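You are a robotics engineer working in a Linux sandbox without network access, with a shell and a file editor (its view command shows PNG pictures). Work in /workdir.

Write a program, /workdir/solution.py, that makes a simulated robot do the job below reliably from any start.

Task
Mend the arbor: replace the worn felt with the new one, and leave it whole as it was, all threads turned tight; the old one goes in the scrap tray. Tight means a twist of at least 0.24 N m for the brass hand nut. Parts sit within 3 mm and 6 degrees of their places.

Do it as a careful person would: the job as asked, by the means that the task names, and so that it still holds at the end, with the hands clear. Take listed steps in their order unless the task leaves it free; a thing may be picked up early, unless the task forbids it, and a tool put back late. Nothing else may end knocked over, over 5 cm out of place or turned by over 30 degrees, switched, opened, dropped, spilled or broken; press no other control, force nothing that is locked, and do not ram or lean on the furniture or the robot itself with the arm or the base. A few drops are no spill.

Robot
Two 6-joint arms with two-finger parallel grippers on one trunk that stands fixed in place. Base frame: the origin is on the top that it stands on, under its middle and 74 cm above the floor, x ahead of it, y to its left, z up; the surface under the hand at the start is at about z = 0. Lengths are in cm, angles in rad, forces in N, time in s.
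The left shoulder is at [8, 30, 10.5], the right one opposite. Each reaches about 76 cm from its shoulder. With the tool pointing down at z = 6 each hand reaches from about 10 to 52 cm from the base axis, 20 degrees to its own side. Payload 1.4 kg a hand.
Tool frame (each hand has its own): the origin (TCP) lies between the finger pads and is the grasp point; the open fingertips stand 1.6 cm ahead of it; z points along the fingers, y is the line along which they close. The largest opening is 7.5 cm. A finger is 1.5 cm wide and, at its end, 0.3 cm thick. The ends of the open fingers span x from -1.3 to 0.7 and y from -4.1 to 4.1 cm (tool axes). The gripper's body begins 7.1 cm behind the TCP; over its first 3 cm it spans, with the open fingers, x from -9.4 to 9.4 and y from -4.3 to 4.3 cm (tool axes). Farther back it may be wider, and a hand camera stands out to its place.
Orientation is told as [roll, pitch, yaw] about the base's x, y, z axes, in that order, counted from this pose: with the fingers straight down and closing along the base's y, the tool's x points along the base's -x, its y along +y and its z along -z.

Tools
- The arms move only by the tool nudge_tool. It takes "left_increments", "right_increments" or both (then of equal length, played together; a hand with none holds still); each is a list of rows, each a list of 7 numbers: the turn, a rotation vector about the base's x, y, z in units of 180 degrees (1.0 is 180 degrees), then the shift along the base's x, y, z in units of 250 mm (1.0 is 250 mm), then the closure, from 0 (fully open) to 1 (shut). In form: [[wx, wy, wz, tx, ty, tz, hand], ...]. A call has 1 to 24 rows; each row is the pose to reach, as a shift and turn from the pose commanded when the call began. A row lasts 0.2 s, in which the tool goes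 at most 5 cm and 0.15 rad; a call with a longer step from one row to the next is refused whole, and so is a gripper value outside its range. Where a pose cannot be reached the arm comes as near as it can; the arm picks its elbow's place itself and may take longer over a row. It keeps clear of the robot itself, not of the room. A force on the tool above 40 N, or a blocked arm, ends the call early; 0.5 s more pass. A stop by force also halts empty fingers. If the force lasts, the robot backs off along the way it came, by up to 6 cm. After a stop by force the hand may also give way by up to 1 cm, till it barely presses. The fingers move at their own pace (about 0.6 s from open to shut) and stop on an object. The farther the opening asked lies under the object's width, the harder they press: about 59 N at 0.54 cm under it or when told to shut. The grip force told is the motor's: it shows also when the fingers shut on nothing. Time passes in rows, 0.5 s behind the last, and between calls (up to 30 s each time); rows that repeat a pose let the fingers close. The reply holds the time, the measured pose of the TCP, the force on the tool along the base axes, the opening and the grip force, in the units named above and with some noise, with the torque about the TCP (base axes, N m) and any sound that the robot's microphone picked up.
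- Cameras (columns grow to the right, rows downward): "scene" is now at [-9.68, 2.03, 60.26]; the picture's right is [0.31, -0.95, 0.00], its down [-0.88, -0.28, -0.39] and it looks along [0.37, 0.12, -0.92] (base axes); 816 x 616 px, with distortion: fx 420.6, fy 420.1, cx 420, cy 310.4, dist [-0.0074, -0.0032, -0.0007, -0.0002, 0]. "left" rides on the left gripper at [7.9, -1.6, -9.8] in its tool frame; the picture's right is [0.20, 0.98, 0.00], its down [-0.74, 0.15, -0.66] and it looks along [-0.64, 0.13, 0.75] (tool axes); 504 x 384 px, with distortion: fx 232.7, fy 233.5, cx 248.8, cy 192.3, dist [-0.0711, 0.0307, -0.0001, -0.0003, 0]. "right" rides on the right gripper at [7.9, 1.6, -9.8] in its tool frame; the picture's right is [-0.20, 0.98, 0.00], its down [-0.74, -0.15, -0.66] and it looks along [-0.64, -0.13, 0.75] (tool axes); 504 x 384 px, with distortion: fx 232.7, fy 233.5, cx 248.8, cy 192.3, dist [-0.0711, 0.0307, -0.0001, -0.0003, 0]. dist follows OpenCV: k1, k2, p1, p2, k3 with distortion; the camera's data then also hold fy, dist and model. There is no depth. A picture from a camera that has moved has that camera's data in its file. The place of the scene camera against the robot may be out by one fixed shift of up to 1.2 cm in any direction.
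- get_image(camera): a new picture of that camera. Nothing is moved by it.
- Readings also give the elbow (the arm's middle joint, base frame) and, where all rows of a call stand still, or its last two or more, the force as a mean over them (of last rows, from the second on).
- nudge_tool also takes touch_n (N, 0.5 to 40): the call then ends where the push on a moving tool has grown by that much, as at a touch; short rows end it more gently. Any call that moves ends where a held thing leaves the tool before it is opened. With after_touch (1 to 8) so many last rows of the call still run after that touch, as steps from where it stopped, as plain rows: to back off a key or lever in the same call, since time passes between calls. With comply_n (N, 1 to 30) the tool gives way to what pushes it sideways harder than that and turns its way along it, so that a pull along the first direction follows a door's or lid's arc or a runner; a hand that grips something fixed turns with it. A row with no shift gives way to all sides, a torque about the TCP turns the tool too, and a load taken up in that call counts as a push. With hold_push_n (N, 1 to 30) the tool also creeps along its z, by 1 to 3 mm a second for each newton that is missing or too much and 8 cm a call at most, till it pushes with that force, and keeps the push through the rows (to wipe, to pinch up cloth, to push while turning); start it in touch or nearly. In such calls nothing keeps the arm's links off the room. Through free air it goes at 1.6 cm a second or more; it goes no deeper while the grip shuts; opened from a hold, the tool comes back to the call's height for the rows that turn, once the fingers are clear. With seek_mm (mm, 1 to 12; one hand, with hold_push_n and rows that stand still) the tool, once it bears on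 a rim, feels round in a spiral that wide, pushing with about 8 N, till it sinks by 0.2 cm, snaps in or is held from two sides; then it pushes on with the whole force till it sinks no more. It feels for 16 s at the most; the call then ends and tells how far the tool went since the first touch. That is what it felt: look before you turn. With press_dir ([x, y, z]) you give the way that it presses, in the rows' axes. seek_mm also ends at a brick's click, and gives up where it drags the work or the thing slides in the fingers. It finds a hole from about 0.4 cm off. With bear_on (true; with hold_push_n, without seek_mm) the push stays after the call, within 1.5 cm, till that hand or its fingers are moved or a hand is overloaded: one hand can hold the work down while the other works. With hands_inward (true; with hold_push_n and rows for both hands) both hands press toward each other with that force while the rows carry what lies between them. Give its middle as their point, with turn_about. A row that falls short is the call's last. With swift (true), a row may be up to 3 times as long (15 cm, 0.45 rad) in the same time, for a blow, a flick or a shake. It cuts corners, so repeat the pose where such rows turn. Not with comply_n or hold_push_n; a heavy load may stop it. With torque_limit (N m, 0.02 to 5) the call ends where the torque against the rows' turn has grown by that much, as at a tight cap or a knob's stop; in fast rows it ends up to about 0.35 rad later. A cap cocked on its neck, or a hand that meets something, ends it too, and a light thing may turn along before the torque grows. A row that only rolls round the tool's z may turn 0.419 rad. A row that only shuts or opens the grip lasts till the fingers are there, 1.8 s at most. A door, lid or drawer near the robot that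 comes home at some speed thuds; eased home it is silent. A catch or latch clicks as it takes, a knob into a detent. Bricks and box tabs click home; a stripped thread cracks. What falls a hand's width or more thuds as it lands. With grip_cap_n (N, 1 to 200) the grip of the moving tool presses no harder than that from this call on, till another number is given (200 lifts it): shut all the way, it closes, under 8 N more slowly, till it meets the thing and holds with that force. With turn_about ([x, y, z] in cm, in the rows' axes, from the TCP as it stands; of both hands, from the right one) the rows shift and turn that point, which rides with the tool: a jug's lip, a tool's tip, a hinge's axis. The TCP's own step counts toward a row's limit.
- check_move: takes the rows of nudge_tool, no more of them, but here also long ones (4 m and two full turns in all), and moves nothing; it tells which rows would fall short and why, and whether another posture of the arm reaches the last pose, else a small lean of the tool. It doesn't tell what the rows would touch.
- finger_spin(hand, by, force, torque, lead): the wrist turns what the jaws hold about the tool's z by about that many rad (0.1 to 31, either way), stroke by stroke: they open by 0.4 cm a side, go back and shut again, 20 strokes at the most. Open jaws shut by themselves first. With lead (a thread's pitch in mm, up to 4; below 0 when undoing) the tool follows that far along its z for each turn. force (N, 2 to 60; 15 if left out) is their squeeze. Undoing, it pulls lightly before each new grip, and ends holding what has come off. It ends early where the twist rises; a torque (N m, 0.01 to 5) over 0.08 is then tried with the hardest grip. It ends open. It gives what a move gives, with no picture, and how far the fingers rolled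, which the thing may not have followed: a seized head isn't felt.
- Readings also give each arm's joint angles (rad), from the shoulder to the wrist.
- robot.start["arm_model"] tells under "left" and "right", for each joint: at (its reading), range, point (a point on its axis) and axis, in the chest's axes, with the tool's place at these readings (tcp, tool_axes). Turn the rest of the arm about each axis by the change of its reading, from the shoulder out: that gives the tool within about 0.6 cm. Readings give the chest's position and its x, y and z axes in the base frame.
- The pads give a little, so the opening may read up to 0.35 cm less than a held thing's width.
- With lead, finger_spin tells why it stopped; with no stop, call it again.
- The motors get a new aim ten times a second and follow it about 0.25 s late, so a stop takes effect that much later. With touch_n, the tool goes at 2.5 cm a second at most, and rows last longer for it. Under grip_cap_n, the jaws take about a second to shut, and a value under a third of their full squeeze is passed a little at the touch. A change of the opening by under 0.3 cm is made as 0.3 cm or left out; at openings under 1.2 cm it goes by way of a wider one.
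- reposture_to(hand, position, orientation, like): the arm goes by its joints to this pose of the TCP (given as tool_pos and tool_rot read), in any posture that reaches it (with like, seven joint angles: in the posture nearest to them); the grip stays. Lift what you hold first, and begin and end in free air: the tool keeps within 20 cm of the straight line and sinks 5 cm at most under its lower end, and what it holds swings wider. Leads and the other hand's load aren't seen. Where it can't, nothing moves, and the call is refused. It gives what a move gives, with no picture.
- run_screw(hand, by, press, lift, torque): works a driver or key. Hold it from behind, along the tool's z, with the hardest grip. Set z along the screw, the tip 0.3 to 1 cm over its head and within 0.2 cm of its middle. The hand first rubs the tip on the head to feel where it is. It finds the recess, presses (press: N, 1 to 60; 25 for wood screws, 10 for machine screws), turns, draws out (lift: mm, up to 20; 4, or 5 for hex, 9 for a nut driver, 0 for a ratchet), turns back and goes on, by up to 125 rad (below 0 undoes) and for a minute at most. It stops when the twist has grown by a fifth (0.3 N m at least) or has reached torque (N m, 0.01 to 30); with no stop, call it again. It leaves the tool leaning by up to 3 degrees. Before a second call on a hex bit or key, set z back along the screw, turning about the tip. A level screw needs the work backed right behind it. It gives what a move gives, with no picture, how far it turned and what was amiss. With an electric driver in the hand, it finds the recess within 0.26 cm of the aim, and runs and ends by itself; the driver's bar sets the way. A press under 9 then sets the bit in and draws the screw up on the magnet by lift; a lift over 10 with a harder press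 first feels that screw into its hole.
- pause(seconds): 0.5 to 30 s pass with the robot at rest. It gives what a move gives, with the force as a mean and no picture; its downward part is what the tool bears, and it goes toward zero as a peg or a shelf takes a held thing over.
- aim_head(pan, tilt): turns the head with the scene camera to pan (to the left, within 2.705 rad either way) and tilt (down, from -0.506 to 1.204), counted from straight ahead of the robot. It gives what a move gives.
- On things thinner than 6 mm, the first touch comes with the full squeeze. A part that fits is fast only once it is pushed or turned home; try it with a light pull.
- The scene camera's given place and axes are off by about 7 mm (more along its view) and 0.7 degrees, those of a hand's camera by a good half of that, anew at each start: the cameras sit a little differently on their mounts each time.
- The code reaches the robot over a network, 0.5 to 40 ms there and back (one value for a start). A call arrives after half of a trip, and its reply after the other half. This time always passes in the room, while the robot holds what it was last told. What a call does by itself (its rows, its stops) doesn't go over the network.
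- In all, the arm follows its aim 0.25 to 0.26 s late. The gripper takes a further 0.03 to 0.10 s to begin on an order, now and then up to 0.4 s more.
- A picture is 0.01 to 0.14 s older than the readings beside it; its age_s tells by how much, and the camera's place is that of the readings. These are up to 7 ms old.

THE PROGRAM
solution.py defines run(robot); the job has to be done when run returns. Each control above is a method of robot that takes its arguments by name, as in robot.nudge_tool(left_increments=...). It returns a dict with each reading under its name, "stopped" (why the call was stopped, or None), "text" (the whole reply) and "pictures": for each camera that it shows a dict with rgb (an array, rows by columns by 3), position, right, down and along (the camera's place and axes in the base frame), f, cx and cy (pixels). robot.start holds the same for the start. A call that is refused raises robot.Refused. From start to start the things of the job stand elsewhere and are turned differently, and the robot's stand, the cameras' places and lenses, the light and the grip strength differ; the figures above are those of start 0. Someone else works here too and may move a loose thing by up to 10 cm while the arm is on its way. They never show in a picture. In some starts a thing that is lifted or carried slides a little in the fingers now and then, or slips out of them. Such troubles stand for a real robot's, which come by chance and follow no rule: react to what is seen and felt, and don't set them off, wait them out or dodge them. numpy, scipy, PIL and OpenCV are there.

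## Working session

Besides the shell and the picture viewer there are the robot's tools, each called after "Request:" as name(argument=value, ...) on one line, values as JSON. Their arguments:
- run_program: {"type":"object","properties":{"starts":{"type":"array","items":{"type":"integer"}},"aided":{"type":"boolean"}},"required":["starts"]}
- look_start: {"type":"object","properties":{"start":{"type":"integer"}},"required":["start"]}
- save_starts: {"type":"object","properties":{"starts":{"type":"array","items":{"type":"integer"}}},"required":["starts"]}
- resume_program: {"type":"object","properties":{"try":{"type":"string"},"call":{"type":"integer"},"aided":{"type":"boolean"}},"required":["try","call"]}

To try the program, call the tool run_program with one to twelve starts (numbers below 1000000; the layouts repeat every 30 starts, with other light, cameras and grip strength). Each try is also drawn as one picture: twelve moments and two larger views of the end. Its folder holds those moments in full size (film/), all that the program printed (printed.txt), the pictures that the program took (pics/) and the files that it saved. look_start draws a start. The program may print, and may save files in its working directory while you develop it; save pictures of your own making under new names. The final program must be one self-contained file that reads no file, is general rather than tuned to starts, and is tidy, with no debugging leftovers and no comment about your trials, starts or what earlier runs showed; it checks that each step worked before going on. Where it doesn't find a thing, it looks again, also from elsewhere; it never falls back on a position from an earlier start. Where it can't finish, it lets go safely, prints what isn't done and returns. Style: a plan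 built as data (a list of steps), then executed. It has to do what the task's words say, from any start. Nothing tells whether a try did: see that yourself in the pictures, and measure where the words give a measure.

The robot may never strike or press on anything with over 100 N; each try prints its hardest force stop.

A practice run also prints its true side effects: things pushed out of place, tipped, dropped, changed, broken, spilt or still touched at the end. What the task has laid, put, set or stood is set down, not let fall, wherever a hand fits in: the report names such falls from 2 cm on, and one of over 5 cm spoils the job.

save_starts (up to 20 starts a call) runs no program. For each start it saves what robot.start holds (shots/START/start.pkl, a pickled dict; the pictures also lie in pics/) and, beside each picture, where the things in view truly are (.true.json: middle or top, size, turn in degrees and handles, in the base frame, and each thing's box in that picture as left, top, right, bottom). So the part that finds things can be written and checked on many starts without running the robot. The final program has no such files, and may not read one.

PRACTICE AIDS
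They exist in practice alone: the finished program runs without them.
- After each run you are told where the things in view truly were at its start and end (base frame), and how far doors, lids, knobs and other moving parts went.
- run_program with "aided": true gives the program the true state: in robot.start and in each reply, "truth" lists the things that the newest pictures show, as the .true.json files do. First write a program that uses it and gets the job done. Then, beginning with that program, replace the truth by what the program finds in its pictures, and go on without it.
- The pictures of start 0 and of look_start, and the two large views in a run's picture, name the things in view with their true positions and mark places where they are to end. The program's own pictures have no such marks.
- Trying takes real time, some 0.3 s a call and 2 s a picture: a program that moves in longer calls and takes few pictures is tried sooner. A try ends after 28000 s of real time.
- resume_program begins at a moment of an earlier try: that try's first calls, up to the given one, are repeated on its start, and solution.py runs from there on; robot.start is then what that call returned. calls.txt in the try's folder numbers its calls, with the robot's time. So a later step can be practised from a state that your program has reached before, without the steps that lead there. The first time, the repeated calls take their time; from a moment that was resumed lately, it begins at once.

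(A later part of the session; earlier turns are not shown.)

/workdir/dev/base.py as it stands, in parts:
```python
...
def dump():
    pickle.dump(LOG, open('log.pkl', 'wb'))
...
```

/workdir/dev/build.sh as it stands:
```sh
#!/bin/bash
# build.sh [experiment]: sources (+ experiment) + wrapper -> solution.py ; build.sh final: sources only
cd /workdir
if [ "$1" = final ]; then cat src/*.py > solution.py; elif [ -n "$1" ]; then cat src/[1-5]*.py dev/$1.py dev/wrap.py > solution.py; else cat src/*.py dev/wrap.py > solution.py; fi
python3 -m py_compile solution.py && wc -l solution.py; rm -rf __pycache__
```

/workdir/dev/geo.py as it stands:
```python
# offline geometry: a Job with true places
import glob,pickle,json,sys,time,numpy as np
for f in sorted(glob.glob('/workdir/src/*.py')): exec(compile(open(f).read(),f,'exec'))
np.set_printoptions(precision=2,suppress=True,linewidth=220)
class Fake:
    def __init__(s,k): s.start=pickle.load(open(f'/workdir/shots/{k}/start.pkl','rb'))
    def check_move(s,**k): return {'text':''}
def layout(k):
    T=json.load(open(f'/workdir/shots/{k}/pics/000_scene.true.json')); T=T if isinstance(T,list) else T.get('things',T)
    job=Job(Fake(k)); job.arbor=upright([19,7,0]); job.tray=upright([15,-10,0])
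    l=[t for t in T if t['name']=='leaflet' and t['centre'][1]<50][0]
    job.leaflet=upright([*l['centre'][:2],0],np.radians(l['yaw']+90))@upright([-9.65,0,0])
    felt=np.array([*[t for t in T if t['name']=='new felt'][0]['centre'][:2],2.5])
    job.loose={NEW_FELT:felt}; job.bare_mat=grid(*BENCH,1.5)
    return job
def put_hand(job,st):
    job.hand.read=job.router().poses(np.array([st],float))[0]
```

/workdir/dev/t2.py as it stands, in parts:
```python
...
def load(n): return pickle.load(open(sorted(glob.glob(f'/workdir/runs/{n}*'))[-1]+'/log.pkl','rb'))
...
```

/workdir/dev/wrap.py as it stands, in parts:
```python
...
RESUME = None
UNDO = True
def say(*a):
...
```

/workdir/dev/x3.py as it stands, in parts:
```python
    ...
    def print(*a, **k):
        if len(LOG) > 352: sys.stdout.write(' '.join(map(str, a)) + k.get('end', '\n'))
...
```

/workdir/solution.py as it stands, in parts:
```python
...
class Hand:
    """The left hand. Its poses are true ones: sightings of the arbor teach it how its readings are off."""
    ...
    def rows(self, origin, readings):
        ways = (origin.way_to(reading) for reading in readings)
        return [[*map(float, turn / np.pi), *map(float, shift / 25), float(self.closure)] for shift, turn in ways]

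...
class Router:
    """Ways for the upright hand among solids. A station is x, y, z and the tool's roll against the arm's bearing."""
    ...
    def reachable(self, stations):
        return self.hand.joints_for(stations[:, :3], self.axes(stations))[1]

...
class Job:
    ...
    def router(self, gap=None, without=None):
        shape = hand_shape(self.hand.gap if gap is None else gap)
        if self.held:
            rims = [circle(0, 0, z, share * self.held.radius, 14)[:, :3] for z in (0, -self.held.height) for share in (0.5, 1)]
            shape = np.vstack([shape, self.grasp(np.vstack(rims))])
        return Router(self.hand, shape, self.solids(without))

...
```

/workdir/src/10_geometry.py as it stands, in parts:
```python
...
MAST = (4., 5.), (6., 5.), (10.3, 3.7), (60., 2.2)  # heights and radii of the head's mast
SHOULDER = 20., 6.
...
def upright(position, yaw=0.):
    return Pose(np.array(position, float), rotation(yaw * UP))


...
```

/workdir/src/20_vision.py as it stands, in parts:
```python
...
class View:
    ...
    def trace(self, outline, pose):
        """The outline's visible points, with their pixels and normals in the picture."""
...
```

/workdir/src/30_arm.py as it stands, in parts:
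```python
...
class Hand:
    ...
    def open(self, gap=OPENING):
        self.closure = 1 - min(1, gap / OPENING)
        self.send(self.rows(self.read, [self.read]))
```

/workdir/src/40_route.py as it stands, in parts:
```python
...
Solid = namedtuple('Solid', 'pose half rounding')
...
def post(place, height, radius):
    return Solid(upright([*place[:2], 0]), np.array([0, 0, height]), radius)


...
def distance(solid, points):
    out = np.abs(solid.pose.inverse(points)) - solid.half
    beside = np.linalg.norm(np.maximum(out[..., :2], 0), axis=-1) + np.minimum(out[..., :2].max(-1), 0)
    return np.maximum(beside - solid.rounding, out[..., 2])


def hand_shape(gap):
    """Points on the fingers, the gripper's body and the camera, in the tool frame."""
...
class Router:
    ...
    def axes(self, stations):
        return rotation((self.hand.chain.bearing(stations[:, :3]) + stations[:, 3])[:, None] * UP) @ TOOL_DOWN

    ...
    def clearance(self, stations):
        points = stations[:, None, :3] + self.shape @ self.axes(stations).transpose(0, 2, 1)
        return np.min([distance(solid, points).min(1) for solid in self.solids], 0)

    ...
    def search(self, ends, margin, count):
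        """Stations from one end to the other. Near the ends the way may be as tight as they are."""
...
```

```bash
cd /workdir; python3 - <<'E'
import pickle,numpy as np
s=pickle.load(open('shots/0/start.pkl','rb'))
print(s['arm_model']['left'])
E
grep -n "pick_up\|TROUBLE" runs/037_start23/trace.txt | head -20;  grep -n "pick_up\|TROUBLE" runs/037_start20/trace.txt | head -20
```

```text
{'at': [0.00698, 0.45029, 0.0, 1.30132, 1.4104, 1.56731, 0.00576], 'range': [[-2.58309, 3.01942], [-1.53589, 2.05949], [0.0, 0.0], [0.03491, 3.05433], [-1.53589, 1.53589], [0.03491, 3.10669], [-2.05949, 2.05949]], 'point': [[6.0, 30.0, -4.09], [8.0, 29.98, 0.0], [8.0, 29.98, 0.0], [19.49, 29.9, 23.77], [44.67, 29.73, 25.27], [48.47, 29.71, 17.79], [44.44, 29.72, 14.34]], 'axis': [[0.0, 0.0, -1.0], [0.0069, 1.0, 0.0], [0.0, 0.0, 0.0], [0.0069, 1.0, 0.0], [0.0069, 1.0, 0.0], [0.9998, -0.0069, -0.0205], [0.0205, 0.0033, 0.9998]], 'slides': [False, False, False, False, False, False, False], 'tcp': [39.78, 29.68, 1.33], 'tool_axes': [[-0.9998, 0.0011, 0.0205], [0.001, 1.0, -0.0033], [-0.0205, -0.0033, -0.9998]]}
236:pick_up new felt
294:pick_up steel flange
302:   TROUBLE in steer the steel flange is not where it should be [(0.98, 84)]
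308:pick_up steel flange
316:  TROUBLE in pick_up the hand cannot get down there []
320:pick_up steel flange
328:  TROUBLE in pick_up the hand cannot get down there []
331:pick_up steel flange
339:  TROUBLE in pick_up the hand cannot get down there []
342:pick_up steel flange
350:  TROUBLE in pick_up the hand cannot get down there []
353:pick_up steel flange
361:  TROUBLE in pick_up the hand cannot get down there []
237:pick_up new felt
282:pick_up steel flange
291:   TROUBLE in steer the steel flange is not where it should be [(0.83, 84), (0.61, 84)]
297:pick_up steel flange
323:   TROUBLE in travel the part slipped out of the fingers []
329:pick_up steel flange
348:   TROUBLE in grip the fingers did not close on the steel flange []
352:pick_up steel flange
384:  TROUBLE in pick_up the hand cannot get down there []
387:pick_up steel flange
419:  TROUBLE in pick_up the hand cannot get down there []
422:pick_up steel flange
454:  TROUBLE in pick_up the hand cannot get down there []
```

```bash
cd /workdir; cat > dev/x7.py <<'E'

import re, json
def run(robot):
    robot = robot.robot
    hand = Hand(robot); router = Router(hand, None, None); out = []
    def probe(x, y, roll):
        hub = [20, 20, 16, roll]
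        st = np.array([hub, [x, y, 14, roll], [x, y, 0.5, roll]], float)
        poses = router.poses(st)
        text = robot.check_move(left_increments=hand.rows(hand.read, poses))['text']
        out.append((x, y, roll, bool(router.reachable(np.array([[x, y, 1.8, roll]], float))[0]), text))
    for x in range(-4, 15, 2):
        for y in range(8, 25, 2):
            if np.hypot(x - 6, y - 30) < 9 or np.hypot(x, y) < 8: continue
            for roll in (-1.9, -1.3, -0.65, 0, 0.65, 1.3, 1.9): probe(x, y, roll)
    for x, y in ((8, 4), (8, 0), (8, -4), (10, 0), (12, 0), (16, 26), (18, 28), (18, 32), (20, 30), (22, 30), (16, 22), (6,-8), (4,-12), (4,-16)):
        for roll in (-1.9, -1.3, -0.65, 0, 0.65, 1.3, 1.9): probe(x, y, roll)
    for r in (46, 48, 50, 52, 54, 56):
        for roll in (-1.9, -1.3, -0.65, 0, 0.65, 1.3, 1.9): probe(6 + r * np.cos(-1.1), 30 + r * np.sin(-1.1), roll)
    json.dump(out, open('probe.json', 'w'))
E
sed -i 's/^UNDO = True/UNDO = True/' dev/wrap.py; dev/build.sh x7; sed -i 's/^UNDO = True/UNDO = False/' solution.py
```

```text
1476 solution.py
```

Request:
run_program(starts=[22], aided=true)

```text
start 22: the program ran to its end; ended at 8 s after 686 calls; force stops 0; side effects: none; picture: runs/038_start22/film.png
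truly, at the start (base frame, cm): new felt middle [1.0, 15.0, 1.3], turned -156.0 degrees; steel flange middle [19.0, 7.0, 11.5], turned -90.0 degrees; brass hand nut middle [19.0, 7.0, 12.9], turned -90.0 degrees; worn felt middle [19.0, 7.0, 9.7], turned -90.0 degrees; tray top [15.0, -10.0, 0.4], turned -90.0 degrees; leaflet middle [45.2, 15.1, 13.3], turned -94.0 degrees; dial gauge middle [23.0, 50.0, 6.2], turned -90.0 degrees; gauge holder middle [23.0, 50.0, 2.4], turned -90.0 degrees; black clamp knob middle [9.0, 45.0, 1.1], turned 90.0 degrees; blue gauge arm middle [10.4, 53.0, 1.2], turned -86.0 degrees; scrap tray middle [15.0, -10.0, 1.5], turned -90.0 degrees; leaflet middle [41.9, 68.0, 13.3], turned -90.0 degrees; granite gauge stand middle [18.0, 68.0, 9.1], turned -90.0 degrees
truly, at the end (base frame, cm): new felt middle [1.0, 15.0, 1.3], turned -156.0 degrees; steel flange middle [19.0, 7.0, 11.5], turned -90.0 degrees; brass hand nut middle [19.0, 7.0, 12.9], turned -90.0 degrees; worn felt middle [19.0, 7.0, 9.7], turned -90.0 degrees; tray top [15.0, -10.0, 0.4], turned -90.0 degrees; leaflet middle [45.2, 15.1, 13.3], turned -94.0 degrees; dial gauge middle [23.0, 50.0, 6.2], turned -90.0 degrees; gauge holder middle [23.0, 50.0, 2.4], turned -90.0 degrees; black clamp knob middle [9.0, 45.0, 1.1], turned 90.0 degrees; blue gauge arm middle [10.4, 53.0, 1.2], turned -86.0 degrees; scrap tray middle [15.0, -10.0, 1.5], turned -90.0 degrees; leaflet middle [41.9, 68.0, 13.3], turned -90.0 degrees; granite gauge stand middle [18.0, 68.0, 9.1], turned -90.0 degrees
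calls 1 real 111 cpu 2 troubles []
```

```bash
cd /workdir; python3 - <<'E'
import json,re,collections
o=json.load(open('runs/038_start22/probe.json'))
D=collections.OrderedDict()
for x,y,roll,mine,t in o:
    m=re.search(r'short: row ([\d, ]+) \(row (\d): (.*?); short by ([\d.]+) cm and ([\d.]+)',t)
    if not m: c=' . '
    elif m[2]=='3': c='%3.1f'%(0.5+float(m[4])) if 'body' in m[3] else 'j%s '%m[3][6]
    else: c=('B' if 'body' in m[3] else 'J'+m[3][6])+m[2]; c=c.ljust(3)
    D.setdefault((round(x,1),round(y,1)),[]).append(c[:3]+('' if mine else '!').ljust(1))
for k,v in D.items(): print(str(k).ljust(14),' '.join(v))
E
```

```text
(-4, 8)        J42  J42  B2   B2   B2   B2   J42 
(-4, 10)       J42  J42  B2   B2   B2   B2   J42 
(-4, 12)       J42  J42  B2   B2   B2   B2   J42 
(-4, 14)       J42  J42   .   B2   B2   7.3  J42 
(-4, 16)       J42  J42   .    .    .   J42  J42 
(-4, 18)       J42  J42   .   4.0   .   J42  J42 
(-4, 20)       J42  J42  J42  6.4   .   J42  J42 
(-4, 22)       J42  J42  J42  J42  J42  J42  J42 
(-4, 24)       J42  J42  J42  J42  J42  J42  J42 
(-2, 8)        J42  J42  B2   B2   B2   B2   J42 
(-2, 10)       J42  J42  B2   B2   B2   11.  J42 
(-2, 12)       J42  J42  B2   B2   B2   8.5  J42 
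(-2, 14)       J42  J42   .   B2   B2   2.8  J42 
(-2, 16)       J42  J42   .   2.6   .    .   J42 
(-2, 18)       J42  J42  1.2  6.3   .   J42  J42 
(-2, 20)       J42  J42  J42  7.8  5.4  J42  J42 
(-2, 22)       J42  J42  J42  J42  J42  J42  J42 
(-2, 24)       J42  J42  J42  J42  J42  J42  J42 
(0, 8)         J42  B2   B2   B2   B2   11.  J42 
(0, 10)        J42  J42  B2   B2   B2   6.4  J42 
(0, 12)        J42  J42  B2   B2   B2   1.9  J42 
(0, 14)        J42  J42   .   B2   7.8   .   J42 
(0, 16)        J42  J42   .   5.0   .   4.0  J42 
(0, 18)        J42  J42  4.9  7.1  7.5  J42  J42 
(0, 20)        J42  J42  J42  8.7  7.5  J42  J42 
(0, 22)        J42  J42  J42  J42  J42  J42  J42 
(2, 8)         J42  B2   B2   B2   13.  7.3  6.6 
(2, 10)        J42  B2   B2   B2   11.  3.7  J42 
(2, 12)        J42   .   B2   9.4  8.9   .   J42 
(2, 14)        J42   .   5.6  8.8  4.1  2.4  J42 
(2, 16)        J42  J42   .   6.0  2.5  7.5  J42 
(2, 18)        J42  J42  6.1  7.9  7.5  7.5  J42 
(2, 20)        J42  J42  8.1  9.7  7.5  J42  J42 
(4, 8)         J42  B2   B2   B2   8.4  6.5  2.3 
(4, 10)        J42  13.  9.4  B2   6.4  1.3   .  
(4, 12)        J42  1.2  10.  3.0  3.8   .   J42 
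(4, 14)        J42  3.0  1.2  2.9   .   4.1  J42 
(4, 16)        J42  7.5  2.6  6.6  3.4  7.5  J42 
(4, 18)        J42  J42  6.8  8.4  7.5  8.0  J42 
(4, 20)        J42  J42  8.4  10.  7.5  J42  J42 
(6, 8)         J42  14.  10.  11.  4.8  2.5  6.0 
(6, 10)        J42  11.  3.3  10.  1.5   .    .  
(6, 12)        J42  0.9  1.2  4.3   .    .    .  
(6, 14)        J42  4.3   .   3.3   .   4.5  J42 
(6, 16)        J42  7.6  3.6  6.7   .   7.5  J42 
(6, 18)        J42  8.0  7.5  8.5  7.5  8.2  J42 
(6, 20)        J42  J42  8.5  10.  7.5  J42  J42 
(8, 8)         J62  7.6  5.6  5.2   .    .   1.6 
(8, 10)        J42  5.3  2.9  4.5   .    .    .  
(8, 12)        J42  3.8   .    .    .    .    .  
(8, 14)        J42  4.0   .   2.9   .   3.1  5.4 
(8, 16)        J42  7.5  4.0  6.5   .   7.5  J42 
(8, 18)        J42  7.6  7.5  8.4  7.4  7.8  J42 
(8, 20)        J42  J42  8.4  10.  7.5  J42  J42 
(10, 8)        J62  1.8  5.3   .    .    .    .  
(10, 10)       J42   .    .    .    .    .    .  
(10, 12)       J42   .    .    .    .    .    .  
(10, 14)       J42  2.4   .   1.2   .    .   3.0 
(10, 16)       J42  7.6  2.5  6.1   .   7.4  7.5 
(10, 18)       J42  7.6  7.5  7.9   .   7.5  J42 
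(10, 20)       J42  12.  8.1  9.8   .   13.  J42 
(12, 8)        J62   .   3.9   .    .    .    .  
(12, 10)       J62   .    .    .    .    .    .  
(12, 12)       J42   .    .    .    .    .    .  
(12, 14)       3.3   .    .    .    .    .    .  
(12, 16)       5.4  4.2   .   5.0   .    .   4.2 
(12, 18)       J42  7.5  7.5  7.3   .   4.1  7.5 
(12, 20)       J42  9.1  7.5  8.8   .   9.3  J42 
(12, 22)       J42  J42  8.3  10.   .   J42  J42 
(14, 8)         .    .    .    .    .    .    .  
(14, 10)        .    .    .    .    .    .    .  
(14, 12)        .    .    .    .    .    .    .  
(14, 14)       1.9   .    .    .    .    .    .  
(14, 16)       3.7   .    .   2.8   .    .    .  
(14, 18)       4.8  4.0  1.1  6.4   .    .   3.6 
(14, 20)       J42  7.4  6.0  8.0   .   6.0  J42 
(14, 22)       J42  9.9  7.7  9.2   .   10.  J42 
(14, 24)       J42  J42  8.5  10.   .   J42  J42 
(8, 4)         J62  10.  B2   7.1  6.7   .   6.4 
(8, 0)         J62  B2   9.9  7.8  6.7  10.   .  
(8, -4)        J62  B2   6.6  6.5  5.3   .   1.8 
(10, 0)        J62  11.  6.4  3.4   .   5.6   .  
(12, 0)        J62  6.4  1.6   .    .    .    .  
(16, 26)       J42  12.  8.1  9.9   .   13.  J42 
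(18, 28)       J42  7.7  6.7  8.4   .   7.8  J42 
(18, 32)       J42  7.5  6.8  8.4   .   7.9  J42 
(20, 30)       5.1   .   3.5  6.7   .    .   J42 
(22, 30)        .    .    .   3.2   .    .    .  
(16, 22)       J42  6.1  6.0  7.9   .   5.8  J42 
(6, -8)        J62  B2   J42  J42  J42   .   3.2 
(4, -12)       J62  B2   J42  J42  J42  J42   .  
(4, -16)       J62  J42  J42  J42  J42  J42  J42 
(26.9, -11.0)  J42  J42  J42  J42  J42  J42  J42 
(27.8, -12.8)  J42  J42  J42  J42  J42  J42  J42 
(28.7, -14.6)  J42  J42  J42! J42! J42! J42  J42 
(29.6, -16.3)  J42  J42! J42! J42! J42! J42! J42 
(30.5, -18.1)  J42  J42! J42! J42! J42! J42! J42 
(31.4, -19.9)  J42! J42! J42! J42! J42! J42! J42!
```

```bash
cd /workdir; cat > /tmp/k.py <<'E'
exec(open('/workdir/dev/geo.py').read())
import re
o=json.load(open('runs/038_start22/probe.json'))
job=layout(22); job.loose={}
B=[];OK=[]
for x,y,roll,mine,t in o:
    m=re.search(r'short: row ([\d, ]+) \(row (\d): (.*?); short by ([\d.]+) cm and ([\d.]+)',t)
    if not m: OK.append([x,y,0.5,roll])
    elif m[2]=='3' and 'body' in m[3]: B.append([x,y,0.5+float(m[4]),roll])
B=np.array(B);OK=np.array(OK)
shape=hand_shape(7.5)
sol={'shoulder':[post(job.hand.chain.points[0],*SHOULDER)],'mast':[post([0,0],*s) for s in MAST[1:]]}
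C={k:Router(job.hand,shape,v).clearance(B) for k,v in sol.items()}
for b,s,m in zip(B,C['shoulder'],C['mast']): print(b,'%.1f %.1f'%(s,m),end=' | ' )
print()
c=np.minimum(C['shoulder'],C['mast']); print(np.percentile(c,[0,10,25,50,75,90,100]))
c=np.minimum(*[Router(job.hand,shape,v).clearance(OK) for v in sol.values()]); print(np.percentile(c,[0,10,25,50,75,90,100]))
pickle.dump((B,OK),open('/tmp/bound.pkl','wb'))
E
python3 /tmp/k.py | sed 's/  */ /g' | cut -c1-9000
```

```text
[-4. 14. 7.3 1.3] 6.6 1.4 | [-4. 18. 4. 0.] -1.0 4.1 | [-4. 20. 6.4 0. ] -2.4 6.4 | [-2. 10. 11.2 1.3] 9.3 -1.7 | [-2. 12. 8.5 1.3] 7.4 -0.5 | [-2. 14. 2.8 1.3] 5.6 -0.6 | [-2. 16. 2.6 0. ] -0.5 1.1 | [-2. 18. 1.2 -0.65] -0.8 6.3 | [-2. 18. 6.3 0. ] -2.2 3.2 | [-2. 20. 7.8 0. ] -3.2 5.5 | [-2. 20. 5.4 0.65] 1.8 5.8 | [ 0. 8. 11.5 1.3] 10.5 -1.6 | [ 0. 10. 6.4 1.3] 8.6 -0.2 | [ 0. 12. 1.9 1.3] 6.7 -0.1 | [ 0. 14. 7.8 0.65] 4.8 1.8 | [ 0. 16. 5. 0.] -1.4 1.6 | [ 0. 16. 4. 1.3] 3.0 2.5 | [ 0. 18. 4.9 -0.65] -1.5 5.0 | [ 0. 18. 7.1 0. ] -3.2 3.2 | [ 0. 18. 7.5 0.65] 2.1 4.6 | [ 0. 20. 8.7 0. ] -2.3 5.0 | [ 0. 20. 7.5 0.65] 1.1 6.8 | [ 2. 8. 13.4 0.65] 9.3 -1.9 | [2. 8. 7.3 1.3] 10.1 -0.4 | [2. 8. 6.6 1.9] 8.8 -0.6 | [ 2. 10. 11. 0.65] 7.6 -1.9 | [ 2. 10. 3.7 1.3] 8.1 -0.2 | [ 2. 12. 9.4 0. ] 1.9 0.6 | [ 2. 12. 8.9 0.65] 5.9 -1.4 | [ 2. 14. 5.6 -0.65] 0.9 0.6 | [ 2. 14. 8.8 0. ] -0.1 2.5 | [ 2. 14. 4.1 0.65] 4.3 0.2 | [ 2. 14. 2.4 1.3] 4.2 2.2 | [ 2. 16. 6. 0.] -2.0 2.8 | [ 2. 16. 2.5 0.65] 2.9 1.3 | [ 2. 16. 7.5 1.3] 2.3 4.7 | [ 2. 18. 6.1 -0.65] -1.9 4.1 | [ 2. 18. 7.9 0. ] -3.1 4.6 | [ 2. 18. 7.5 0.65] 1.7 3.6 | [ 2. 18. 7.5 1.3] 0.4 5.6 | [ 2. 20. 8.1 -0.65] -2.9 6.4 | [ 2. 20. 9.7 0. ] -1.3 6.2 | [ 2. 20. 7.5 0.65] 0.5 5.7 | [4. 8. 8.4 0.65] 9.1 -0.9 | [4. 8. 6.5 1.3] 9.8 -0.3 | [4. 8. 2.3 1.9] 8.6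 0.3 | [ 4. 10. 13.7 -1.3] 7.8 0.6 | [ 4. 10. 9.4 -0.65] 4.1 -1.5 | [ 4. 10. 6.4 0.65] 7.3 0.1 | [ 4. 10. 1.3 1.3] 7.8 0.1 | [ 4. 12. 1.2 -1.3] 5.8 0.4 | [ 4. 12. 10.5 -0.65] 2.3 -0.1 | [ 4. 12. 3. 0.] 1.5 -0.7 | [ 4. 12. 3.8 0.65] 5.6 -0.2 | [ 4. 14. 3. -1.3] 3.9 2.3 | [ 4. 14. 1.2 -0.65] 0.6 -0.2 | [ 4. 14. 2.9 0. ] -0.5 1.3 | [ 4. 14. 4.1 1.3] 3.9 3.5 | [ 4. 16. 7.5 -1.3] 1.9 5.3 | [ 4. 16. 2.6 -0.65] -1.0 1.5 | [ 4. 16. 6.6 0. ] -2.4 3.3 | [ 4. 16. 3.4 0.65] 2.6 1.9 | [ 4. 16. 7.5 1.3] 1.9 5.6 | [ 4. 18. 6.8 -0.65] -2.1 3.4 | [ 4. 18. 8.4 0. ] -2.6 5.4 | [ 4. 18. 7.5 0.65] 1.4 3.6 | [ 4. 18. 8. 1.3] -0.1 7.2 | [ 4. 20. 8.4 -0.65] -2.6 5.4 | [ 4. 20. 10.5 0. ] -0.5 7.3 | [ 4. 20. 7.5 0.65] 0.2 5.4 | [ 6. 8. 14. -1.3] 9.7 -2.0 | [ 6. 8. 10.1 -0.65] 5.9 -1.6 | [ 6. 8. 11. 0.] 5.4 -1.9 | [6. 8. 4.8 0.65] 9.0 -0.1 | [6. 8. 2.5 1.3] 9.7 0.2 | [6. 8. 6. 1.9] 8.5 -0.1 | [ 6. 10. 11.3 -1.3] 7.7 -0.5 | [ 6. 10. 3.3 -0.65] 4.1 -0.6 | [ 6. 10. 10.3 0. ] 3.4 -1.5 | [ 6. 10. 1.5 0.65] 7.2 0.4 | [ 6. 12. 0.9 -1.3] 5.7 -0.1 | [ 6. 12. 1.2 -0.65] 2.2 0.1 | [ 6. 12. 4.3 0. ] 1.4 0.4 | [ 6. 14. 4.3 -1.3] 3.7 1.8 | [ 6. 14. 3.3 0. ] -0.6 0.9 | [ 6. 14. 4.5 1.3] 3.7 4.0 | [ 6. 16. 7.6 -1.3] 1.7 3.8 | [ 6. 16. 3.6 -0.65] -1.1 3.3 | [ 6. 16. 6.7 0. ] -2.6 2.9 | [ 6. 16. 7.5 1.3] 1.7 6.4 | [ 6. 18. 8. -1.3] -0.2 5.8 | [ 6. 18. 7.5 -0.65] -2.2 4.9 | [ 6. 18. 8.5 0. ] -2.5 4.9 | [ 6. 18. 7.5 0.65] 1.3 5.7 | [ 6. 18. 8.2 1.3] -0.2 7.8 | [ 6. 20. 8.5 -0.65] -2.5 6.5 | [ 6. 20. 10.6 0. ] -0.4 6.9 | [ 6. 20. 7.5 0.65] 0.1 6.7 | [ 8. 8. 7.6 -1.3] 9.8 -1.2 | [ 8. 8. 5.6 -0.65] 6.0 -0.6 | [8. 8. 5.2 0. ] 5.5 -0.5 | [8. 8. 1.6 1.9] 8.6 -1.8 | [ 8. 10. 5.3 -1.3] 7.8 -0.5 | [ 8. 10. 2.9 -0.65] 4.1 -0.4 | [ 8. 10. 4.5 0. ] 3.5 -0.6 | [ 8. 12. 3.8 -1.3] 5.8 -0.1 | [ 8. 14. 4. -1.3] 3.9 1.2 | [ 8. 14. 2.9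 0. ] -0.5 1.1 | [ 8. 14. 3.1 1.3] 3.9 5.0 | [ 8. 14. 5.4 1.9] 2.9 3.9 | [ 8. 16. 7.5 -1.3] 1.9 3.6 | [ 8. 16. 4. -0.65] -1.0 4.4 | [ 8. 16. 6.5 0. ] -2.4 2.8 | [ 8. 16. 7.5 1.3] 1.9 7.0 | [ 8. 18. 7.6 -1.3] -0.1 4.9 | [ 8. 18. 7.5 -0.65] -2.1 6.6 | [ 8. 18. 8.4 0. ] -2.6 4.7 | [ 8. 18. 7.4 0.65] 1.4 7.5 | [ 8. 18. 7.8 1.3] -0.1 8.5 | [ 8. 20. 8.4 -0.65] -2.6 8.4 | [ 8. 20. 10.3 0. ] -0.7 6.5 | [ 8. 20. 7.5 0.65] 0.2 8.9 | [10. 8. 1.8 -1.3] 10.1 -0.5 | [10. 8. 5.3 -0.65] 6.3 0.1 | [10. 14. 2.4 -1.3] 4.2 2.6 | [10. 14. 1.2 0. ] -0.1 2.0 | [10. 14. 3. 1.9] 3.3 2.3 | [10. 16. 7.6 -1.3] 2.3 4.1 | [10. 16. 2.5 -0.65] -0.7 4.2 | [10. 16. 6.1 0. ] -2.0 4.6 | [10. 16. 7.4 1.3] 2.3 8.4 | [10. 16. 7.5 1.9] 1.5 5.6 | [10. 18. 7.6 -1.3] 0.4 5.7 | [10. 18. 7.5 -0.65] -1.9 7.2 | [10. 18. 7.9 0. ] -3.1 6.2 | [10. 18. 7.5 1.3] 0.4 10.0 | [10. 20. 12.7 -1.3] -1.2 8.8 | [10. 20. 8.1 -0.65] -2.9 8.5 | [10. 20. 9.8 0. ] -1.2 8.0 | [10. 20. 13.1 1.3] -1.2 11.8 | [12. 8. 3.9 -0.65] 6.7 0.0 | [12. 14. 3.3 -1.9] 3.8 3.7 | [12. 16. 5.4 -1.9] 2.1 5.4 | [12. 16. 4.2 -1.3] 3.0 5.0 | [12. 16. 5. 0.] -1.4 6.0 | [12. 16. 4.2 1.9] 2.1 5.3 | [12. 18. 7.5 -1.3] 1.2 7.9 | [12. 18. 7.5 -0.65] -1.5 7.0 | [12. 18. 7.3 0. ] -3.2 7.7 | [12. 18. 4.1 1.3] 1.2 7.6 | [12. 18. 7.5 1.9] 0.4 7.0 | [12. 20. 9.1 -1.3] -0.6 9.5 | [12. 20. 7.5 -0.65] -2.5 7.9 | [12. 20. 8.8 0. ] -2.2 9.3 | [12. 20. 9.3 1.3] -0.6 10.3 | [12. 22. 8.3 -0.65] -2.7 8.8 | [12. 22. 10.8 0. ] -0.2 11.5 | [14. 14. 1.9 -1.9] 4.6 3.5 | [14. 16. 3.7 -1.9] 2.9 5.0 | [14. 16. 2.8 0. ] -0.5 8.7 | [14. 18. 4.8 -1.9] 1.3 6.5 | [14. 18. 4. -1.3] 2.2 8.4 | [14. 18. 1.1 -0.65] -0.8 6.5 | [14. 18. 6.4 0. ] -2.2 10.3 | [14. 18. 3.6 1.9] 1.3 7.2 | [14. 20. 7.4 -1.3] 0.6 10.0 | [14. 20. 6. -0.65] -1.8 8.1 | [14. 20. 8. 0.] -3.0 12.1 | [14. 20. 6. 1.3] 0.6 9.0 |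 [14. 22. 9.9 -1.3] -0.9 11.7 | [14. 22. 7.7 -0.65] -2.7 9.8 | [14. 22. 9.2 0. ] -1.8 14.1 | [14. 22. 10.2 1.3] -0.9 11.4 | [14. 24. 8.5 -0.65] -2.5 11.9 | [14. 24. 10.6 0. ] -0.4 16.2 | [ 8. 4. 10.8 -1.3] 13.8 -1.0 | [8. 4. 7.1 0. ] 9.5 -0.4 | [8. 4. 6.7 0.65] 12.8 -0.1 | [8. 4. 6.4 1.9] 12.3 -1.7 | [ 8. 0. 9.9 -0.65] 13.8 -1.9 | [8. 0. 7.8 0. ] 13.5 -0.5 | [8. 0. 6.7 0.65] 16.6 0.0 | [ 8. 0. 10.9 1.3] 17.8 -1.2 | [ 8. -4. 6.6 -0.65] 17.7 -0.2 | [ 8. -4. 6.5 0. ] 17.5 0.3 | [ 8. -4. 5.3 0.65] 20.4 -1.6 | [ 8. -4. 1.8 1.9] 19.9 0.4 | [10. 0. 11.3 -1.3] 18.0 -1.8 | [10. 0. 6.4 -0.65] 14.0 -0.1 | [10. 0. 3.4 0. ] 13.7 -0.1 | [10. 0. 5.6 1.3] 18.0 -1.4 | [12. 0. 6.4 -1.3] 18.3 -0.8 | [12. 0. 1.6 -0.65] 14.3 0.2 | [16. 26. 12.5 -1.3] -1.2 14.4 | [16. 26. 8.1 -0.65] -2.9 16.2 | [16. 26. 9.9 0. ] -1.1 19.1 | [16. 26. 13.1 1.3] -1.2 16.1 | [18. 28. 7.7 -1.3] -0.1 17.0 | [18. 28. 6.7 -0.65] -2.1 20.9 | [18. 28. 8.4 0. ] -2.6 22.1 | [18. 28. 7.8 1.3] -0.1 17.8 | [18. 32. 7.5 -1.3] -0.1 21.4 | [18. 32. 6.8 -0.65] -2.1 25.4 | [18. 32. 8.4 0. ] -2.6 22.9 | [18. 32. 7.9 1.3] -0.1 22.3 | [20. 30. 5.1 -1.9] 0.9 20.6 | [20. 30. 3.5 -0.65] -1.1 24.6 | [20. 30. 6.7 0. ] -2.6 23.0 | [22. 30. 3.2 0. ] -0.6 23.8 | [16. 22. 6.1 -1.3] 0.6 12.1 | [16. 22. 6. -0.65] -1.8 11.6 | [16. 22. 7.9 0. ] -3.1 15.8 | [16. 22. 5.8 1.3] 0.6 11.0 | [ 6. -8. 3.2 1.9] 23.8 0.0 | 
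[-3.2 -2.5 -1.62 -0.44 0.4 1.88 3.86]
[-0.8 0.14 0.72 1.72 2.97 4.12 6.97]
```

View /workdir/runs/037_start22/film.png

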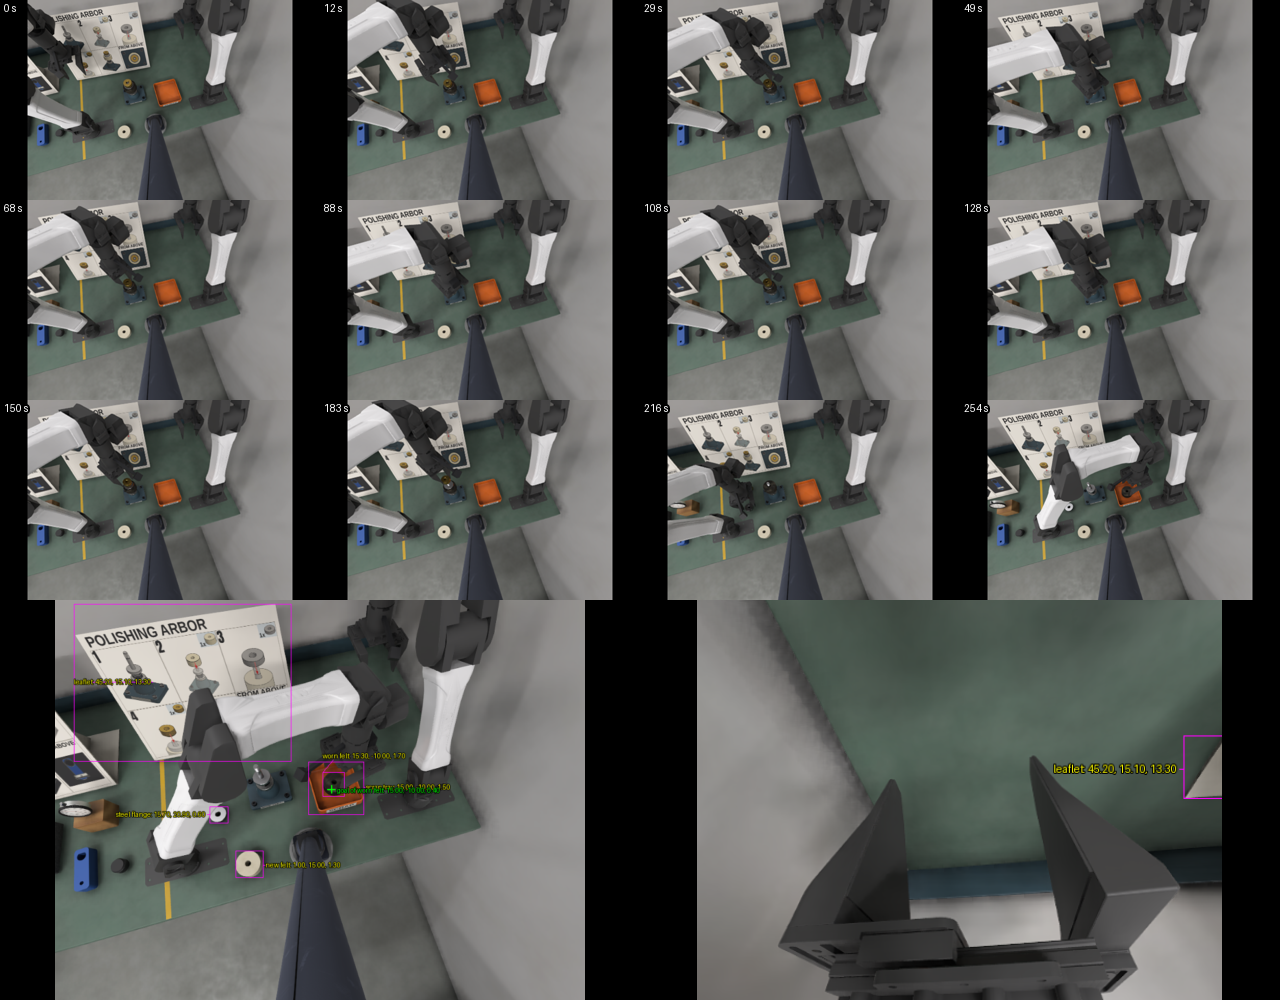

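```bash
cd /workdir; cat > /tmp/k2.py <<'E'
exec(open('/workdir/dev/geo.py').read())
from scipy.optimize import minimize
B,OK=pickle.load(open('/tmp/bound.pkl','rb'))
job=layout(22); shape=hand_shape(7.5); sh=job.hand.chain.points[0]*[1,1,0]
R=Router(job.hand,shape,None)
PB,PO=[s[:,None,:3]+shape@R.axes(s).transpose(0,2,1) for s in (B,OK)]
mast=[post([0,0],*s) for s in MAST[1:]]
def cl(P,sol): return np.min([distance(s,P).min(1) for s in sol],0)
mB,mO=cl(PB,mast),cl(PO,mast)
def model(p): return [post(sh,p[0],p[1]),post(sh,p[2],p[3]),Solid(upright(sh),np.array([0,p[4],p[5]]),p[6]),Solid(upright(sh),np.array([0,p[7],p[8]]),p[9])]
use=mB>1.0
def cost(p):
    b=cl(PB[use],model(p)); o=cl(PO,model(p))
    return (np.sqrt(b**2+.1)).sum()+3*np.maximum(0,-o).sum()
p=np.array([14,5.4,18,3.5,8,3,4,8,5.9,2.])
for _ in range(3): p=minimize(cost,p,method='Powell',options=dict(xtol=.02,ftol=1e-3)).x
print(p,cost(p)); print(np.percentile(cl(PB[use],model(p)),[0,10,25,50,75,90,100]),np.percentile(cl(PO,model(p)),[0,2,10]))
for q in ([14,5.4,18,3.5,7.5,5,4,7.5,5,4],[14,5.4,18,3.5,7,5.5,4,7,5.5,4],[14,5.4,18,3.5,8,4.5,3.6,8,4.5,3.6]):
    print(q,cost(q),np.percentile(cl(PB[use],model(q)),[0,10,25,50,75,90,100]),np.percentile(cl(PO,model(q)),[0,2,10]))
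E
python3 /tmp/k2.py
```

```text
[15.49  5.42 19.22  2.14  8.06  5.27  3.81  6.38  5.97  4.89] 74.12779083182373
[-1.06 -0.49 -0.09 -0.02  0.29  0.52  4.03] [-0.1   0.02  0.42]
[14, 5.4, 18, 3.5, 7.5, 5, 4, 7.5, 5, 4] 110.32467352414906 [-1.2  -0.57  0.    0.4   0.9   0.99  4.66] [-0.08  0.44  0.7 ]
[14, 5.4, 18, 3.5, 7, 5.5, 4, 7, 5.5, 4] 102.38486971167193 [-1.2  -0.57  0.    0.4   0.6   0.91  4.5 ] [-0.08  0.44  0.73]
[14, 5.4, 18, 3.5, 8, 4.5, 3.6, 8, 4.5, 3.6] 124.24543371150266 [-1.2  -0.57  0.    0.5   1.04  1.4   4.7 ] [-0.08  0.44  0.84]
```

```bash
cd /workdir; grep -n "pick_up new felt" -A42 runs/037_start13/trace.txt | cut -c1-230 | head -70
```

```text
229:pick_up new felt
230-  #130 t237 n1 d [0. 0. 0.] w0.00 -> [ 14.03 -10.28   6.97] yaw-1.714 F [0.6, -0.5, -1.4] Mz -0.04 gap 7.49
231-  check left hand would fall short: row 1, 2 (row 1: the arm would meet the robot's body; short by 5.2 cm and 0.175 rad; another posture o
232-  check left hand would fall short: row 1, 2 (row 1: the arm would meet the robot's body; short by 5.8 cm and 0.209 rad; another posture o
233-  check left hand would fall short: row 1, 2 (row 1: the arm would meet the robot's body; short by 6.3 cm and 0.279 rad; another posture o
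234- travel [10.63  8.31  7.5   1.32]
235-   #135 t241 n19 d [-4.11 18.21  0.83] w1.71 -> [9.83 7.77 8.12] yaw-0.009 F [-1.2, 0.3, 1.4] Mz -0.03 gap 7.49
236-   #136 pic left
237-   find STEEL [ 2.36 15.59  0.66] tilt[-0.   0.2] [(0.69, 70), (0.26, 27)]
238-   find CREAM [11.01  8.66  2.5 ] tilt[-0.2  0.1] [(0.97, 117)]
239-   #137 t245 n14 d [ 0.35  0.46 -3.26] w-0.00 -> [10.05  7.67  7.01] yaw-0.021 F [-6.3, 3.6, 18.0] Mz 0.24 gap 7.49
240-   #138 pic left
241-   find STEEL [ 2.37 15.62  0.6 ] tilt[-0.   0.2] [(0.69, 67), (0.32, 22), (0.21, 43)]
242-   find CREAM [11.03  8.74  2.34] tilt[-0.2  0. ] [(0.95, 117)]
243-   #139 t248 n13 d [ 0.16  0.62 -2.3 ] w0.01 -> [10.01  7.96  6.58] yaw-0.023 F [-14.2, 8.3, 34.5] Mz 0.51 gap 7.45
244-   #140 pic left
245-   find STEEL [ 2.17 15.69  0.75] tilt[-0.1  0.2] [(0.68, 65), (0.21, 43)]
246-   find CREAM [10.9   9.01  1.99] tilt[ 0.  -0.3] [(0.94, 117)]
247-   #141 t249 n13 d [ 0.09  0.61 -2.22] w0.01 -> [9.8  8.33 7.2 ] yaw-0.023 F [0.1, 1.4, 4.0] Mz 0.11 gap 7.49 stops so far: 1, the hardest at 46 N stopped in row 2 (left hand): the force on the tool passed its limit at 46 N (t
248-   TROUBLE in steer the arm was stopped (stopped in row 2 (left hand): the force on the tool passed its limit at 46 N (the readings are from after the stop); the commanded pose is now the measured one) [(0.68, 65), (0.21, 43),
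249-recover .
250-  #142 t250 n1 d [0. 0. 0.] w0.00 -> [9.81 8.32 7.2 ] yaw-0.023 F [-2.0, 0.8, 6.9] Mz 0.14 gap 7.49 stops so far: 1, the hardest at 46 N
251-  #143 t251 n1 d [-0.   0.   0.6] w0.00 -> [9.86 8.25 7.25] yaw-0.025 F [-1.9, 3.8, -1.5] Mz 0.05 gap 7.49 stops so far: 1, the hardest at 46 N
252:pick_up new felt
253-  #144 t251 n1 d [0. 0. 0.] w0.00 -> [9.91 8.21 7.25] yaw-0.023 F [0.1, 1.1, 0.4] Mz 0.04 gap 7.49 stops so far: 1, the hardest at 46 N
254- travel [10.9   9.01  7.5  -1.32]
255-   #146 t257 n24 d [-0.29  6.21  2.7 ] w-2.61 -> [ 9.75 14.06  9.94] yaw-2.633 F [0.9, -1.6, 0.0] Mz 0.01 gap 7.49 stops so far: 1, the hardest at 46 N
256-   #147 t258 n2 d [ 0.25 -5.33 -2.54] w0.01 -> [10.11  8.95  7.21] yaw-2.623 F [-0.9, 0.1, 0.9] Mz 0.01 gap 7.49 stops so far: 1, the hardest at 46 N
257-   #148 pic left
258-   find STEEL [ 1.85 15.32  0.9 ] tilt[0.1 0.1] [(0.98, 84), (0.11, 84)]
259-   find CREAM [10.81  8.63  2.62] tilt[-0.1  0.2] [(0.93, 118)]
260-   #149 t261 n13 d [-0.09 -0.38 -2.61] w0.00 -> [9.87 8.46 4.67] yaw-2.630 F [0.2, 1.5, -1.1] Mz -0.04 gap 7.49 stops so far: 1, the hardest at 46 N
261-   #150 pic left
262-   find STEEL None [(0.13, 84), (0.16, 50)]
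263-   find CREAM [10.74  8.64  2.62] tilt[-0.1  0.3] [(0.91, 117)]
264-  #151 t263 n4 d [ 0.04  0.1  -2.34] w0.01 -> [9.92 8.5  2.48] yaw-2.621 F [0.3, -0.4, 0.9] Mz 0.01 gap 7.49 stops so far: 1, the hardest at 46 N
265-  #152 pic left
266-  find STEEL None [(0.2, 80), (0.12, 50)]
267-  find CREAM [10.77  8.65  2.62] tilt[-0.1  0.4] [(0.97, 116)]
268-  #153 t264 n1 d [ 0.05  0.07 -0.17] w-0.00 -> [9.9  8.59 2.23] yaw-2.620 F [-0.5, 0.1, -0.9] Mz 0.01 gap 7.49 stops so far: 1, the hardest at 46 N
269-   #154 t266 n1 d [0. 0. 0.] w0.00 -> [9.95 8.58 2.23] yaw-2.620 F [-0.1, -1.6, 0.7] Mz 0.02 gap 5.34 stops so far: 1, the hardest at 46 N
270-  #155 t268 n6 d [-0.    0.04  5.18] w-0.00 -> [9.99 8.69 7.23] yaw-2.622 F [-0.7, 0.4, -1.4] Mz 0.02 gap 5.34 stops so far: 1, the hardest at 46 N
271-   #156 pic left [('new f', [10.9, 8.9, 6.2], 0)]
272-  grasp [-0.17 -0.   -0.27] tilt[ 0.1 -0. ] [(0.97, 86), (0.97, 86)]
273-enter_spindle 0
274- travel (19.04,6.87,17.10,0)
275-   #157 t272 n18 d [ 8.41 -2.27  9.92] w1.60 -> [18.41  6.34 17.25] yaw-1.019 F [-3.2, 4.6, -4.3] Mz 0.05 gap 5.34 stops so far: 1, the hardest at 46 N
276-    #158 pic left [('new f', [19.0, 6.6, 16.2], 1)]
277-   grasp [-0.17 -0.   -0.26] tilt[ 0.1 -0. ] [(0.93, 86), (0.92, 86)]
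278-   arbor [ 0.13  0.03 -0.03] tilt[-0.1 -0. ] [(0.98, 170)] tool [19.07  6.66 17.21]
279-   #159 t275 n12 d [ 0.01  0.37 -1.26] w-0.00 -> [18.44  6.72 16.01] yaw-1.021 F [-0.6, -0.8, 1.6] Mz 0.03 gap 5.34 stops so far: 1, the hardest at 46 N
280-    #160 pic left [('new f', [19.0, 7.0, 15.0], 0)]
281-   grasp [-0.16 -0.   -0.27] tilt[ 0.2 -0.1] [(0.94, 86), (0.97, 86)]
282-   arbor [ 0.13 -0.01 -0.01] tilt[-0.1 -0. ] [(0.97, 163)] tool [19.11  7.03 15.99]
283-  #161 t280 n24 d [ 0.   -0.01 -0.95] w-0.00 -> [18.44  6.74 15.01] yaw-1.020 F [0.8, -2.1, -0.1] Mz 0.01 gap 5.34 stops so far: 1, the hardest at 46 N
284-   #162 pic left [('new f', [19.0, 7.0, 14.0], 1)]
285-  grasp [-0.16 -0.   -0.27] tilt[ 0.2 -0.1] [(0.93, 86), (0.95, 86)]
286-  arbor [ 0.13  0.01 -0.05] tilt[-0.2  0. ] [(0.96, 157)] tool [19.07  7.05 14.95]
287- #163 t283 n12 d [-0.09 -0.08 -4.42] w0.00 -> [18.36  6.66 10.83] yaw-1.019 F [-0.6, -0.6, 0.1] Mz 0.0 gap 5.69 stops so far: 1, the hardest at 46 N
288-  #164 t284 n1 d [0. 0. 0.] w0.00 -> [18.38  6.64 10.8 ] yaw-1.019 F [0.9, 0.1, 0.2] Mz 0.0 gap 7.1 stops so far: 1, the hardest at 46 N
289- #165 t285 n3 d [-0.02  0.03  3.67] w0.00 -> [18.31  6.71 14.18] yaw-1.017 F [-1.8, 3.5, -3.9] Mz -0.03 gap 7.1 stops so far: 1, the hardest at 46 N
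290-  #166 pic left [('new f', [19.0, 7.0, 9.7], 0)]
291-  arbor [ 0.05 -0.   -0.01] tilt[-0.1  0. ] [(0.93, 148)] tool [18.97  7.05 14.12]
292- gauge 10.96 (0.97, 64) of 3
293- #167 t286 n2 d [-0.01  0.02  2.67] w0.00 -> [18.23  6.78 17.06] yaw-1.019 F [-1.0, 0.6, -0.9] Mz -0.04 gap 7.1 stops so far: 1, the hardest at 46 N
294-pick_up steel flange
```

```bash
cd /workdir; cat > /tmp/s.py <<'E'
import pickle,glob,os,numpy as np
for d in sorted(glob.glob('runs/0[0-3]*')):
    if not os.path.exists(d+'/trace.txt'): continue
    T=open(d+'/trace.txt').read().split('\n')
    for i,l in enumerate(T):
        if 'TROUBLE' in l and ('slipped' in l or 'no longer' in l or 'askew' in l):
            pre=[x for x in T[:i] if '#' in x and 'gap' in x][-1]
            post=[x for x in T[i:i+25] if 'pic' in x and '[(' in x][:2]
            step=[x for x in T[:i] if x and not x.startswith(' ')][-1]
            print(d[5:],step[:30],'|',l.strip()[:50],'|',pre.strip()[:85],'|',[p.strip()[:120] for p in post])
E
python3 /tmp/s.py | cut -c1-420; ls runs | cut -c1-3 | uniq -c | tr '\n' ' '
```

```text
023_start2 turn_nut 1.40 | TROUBLE in turn_nut the part slipped out of the fi | #367 t258 n10 d [-0.08 -0.1   0.12] w1.40 -> [21.41  8.05 14.23] yaw0.463 F [0.7, -0. | []
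024_start2 turn_nut 1.62 | TROUBLE in turn_nut the part slipped out of the fi | #313 t572 n12 d [-0.06 -0.08  0.12] w1.62 -> [21.82  6.69 14.29] yaw0.059 F [0.1, 0.0 | []
026_start0 unscrew | TROUBLE in check_grasp the brass hand nut is no lo | #85 t180 n2 d [ 0.   -0.    1.31] w0.00 -> [18.9   6.47 17.39] yaw0.501 F [-1.0, 1.1, | ["#88 pic left [('brass', [19.0, 7.0, 14.0], 0)]", 'TROUBLE in pick_up the hand cannot get down there [(0.2, 61), (0.29, 56), (0.81, 16)]']
037_start14 pick_up new felt | TROUBLE in pick_up the part slipped out of the fin | #168 t262 n4 d [-0.    0.02  3.47] w-0.00 -> [ 9.5  15.48  6.1 ] yaw-2.190 F [-0.4, 2 | ['TROUBLE in pick_up the part slipped out of the fingers [(0.9, 30), (0.11, 74), (0.97, 116)]', "#172 pic left [('new f', [9.4, 15.0, 1.3], 0)]"]
037_start17 come_over ([15.2  -9.83  0.  ] | TROUBLE in travel the part slipped out of the fing | #125 t233 n10 d [ -4.11 -16.9   -9.27] w-0.29 -> [18.53 -4.78 12.69] yaw-1.405 F [-0. | ["#128 pic left [('worn ', [24.6, -0.7, 1.9], 13)]", "#136 pic scene [('new f', [22.9, 29.7, 1.3], 0)]"]
037_start20 enter_spindle 0 | TROUBLE in travel the part slipped out of the fing | #187 t314 n21 d [18.27 -6.55 10.  ] w1.96 -> [ 6.04 15.43 10.38] yaw-2.595 F [-1.7, - | ["#190 pic left [('steel', [4.1, 14.9, 0.6], 0)]"]
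      1 003       1 004       1 005       1 006       1 007       1 008       6 009       1 010       1 011       1 012       1 013       1 014       1 015       1 016       1 017       1 018       1 019       1 020       1 021       1 022       1 023       1 024       1 025       6 026       8 027       1 028       1 029       1 030       1 031       1 032       6 033       6 034       8 035      12 036      12 037       1 038 
```

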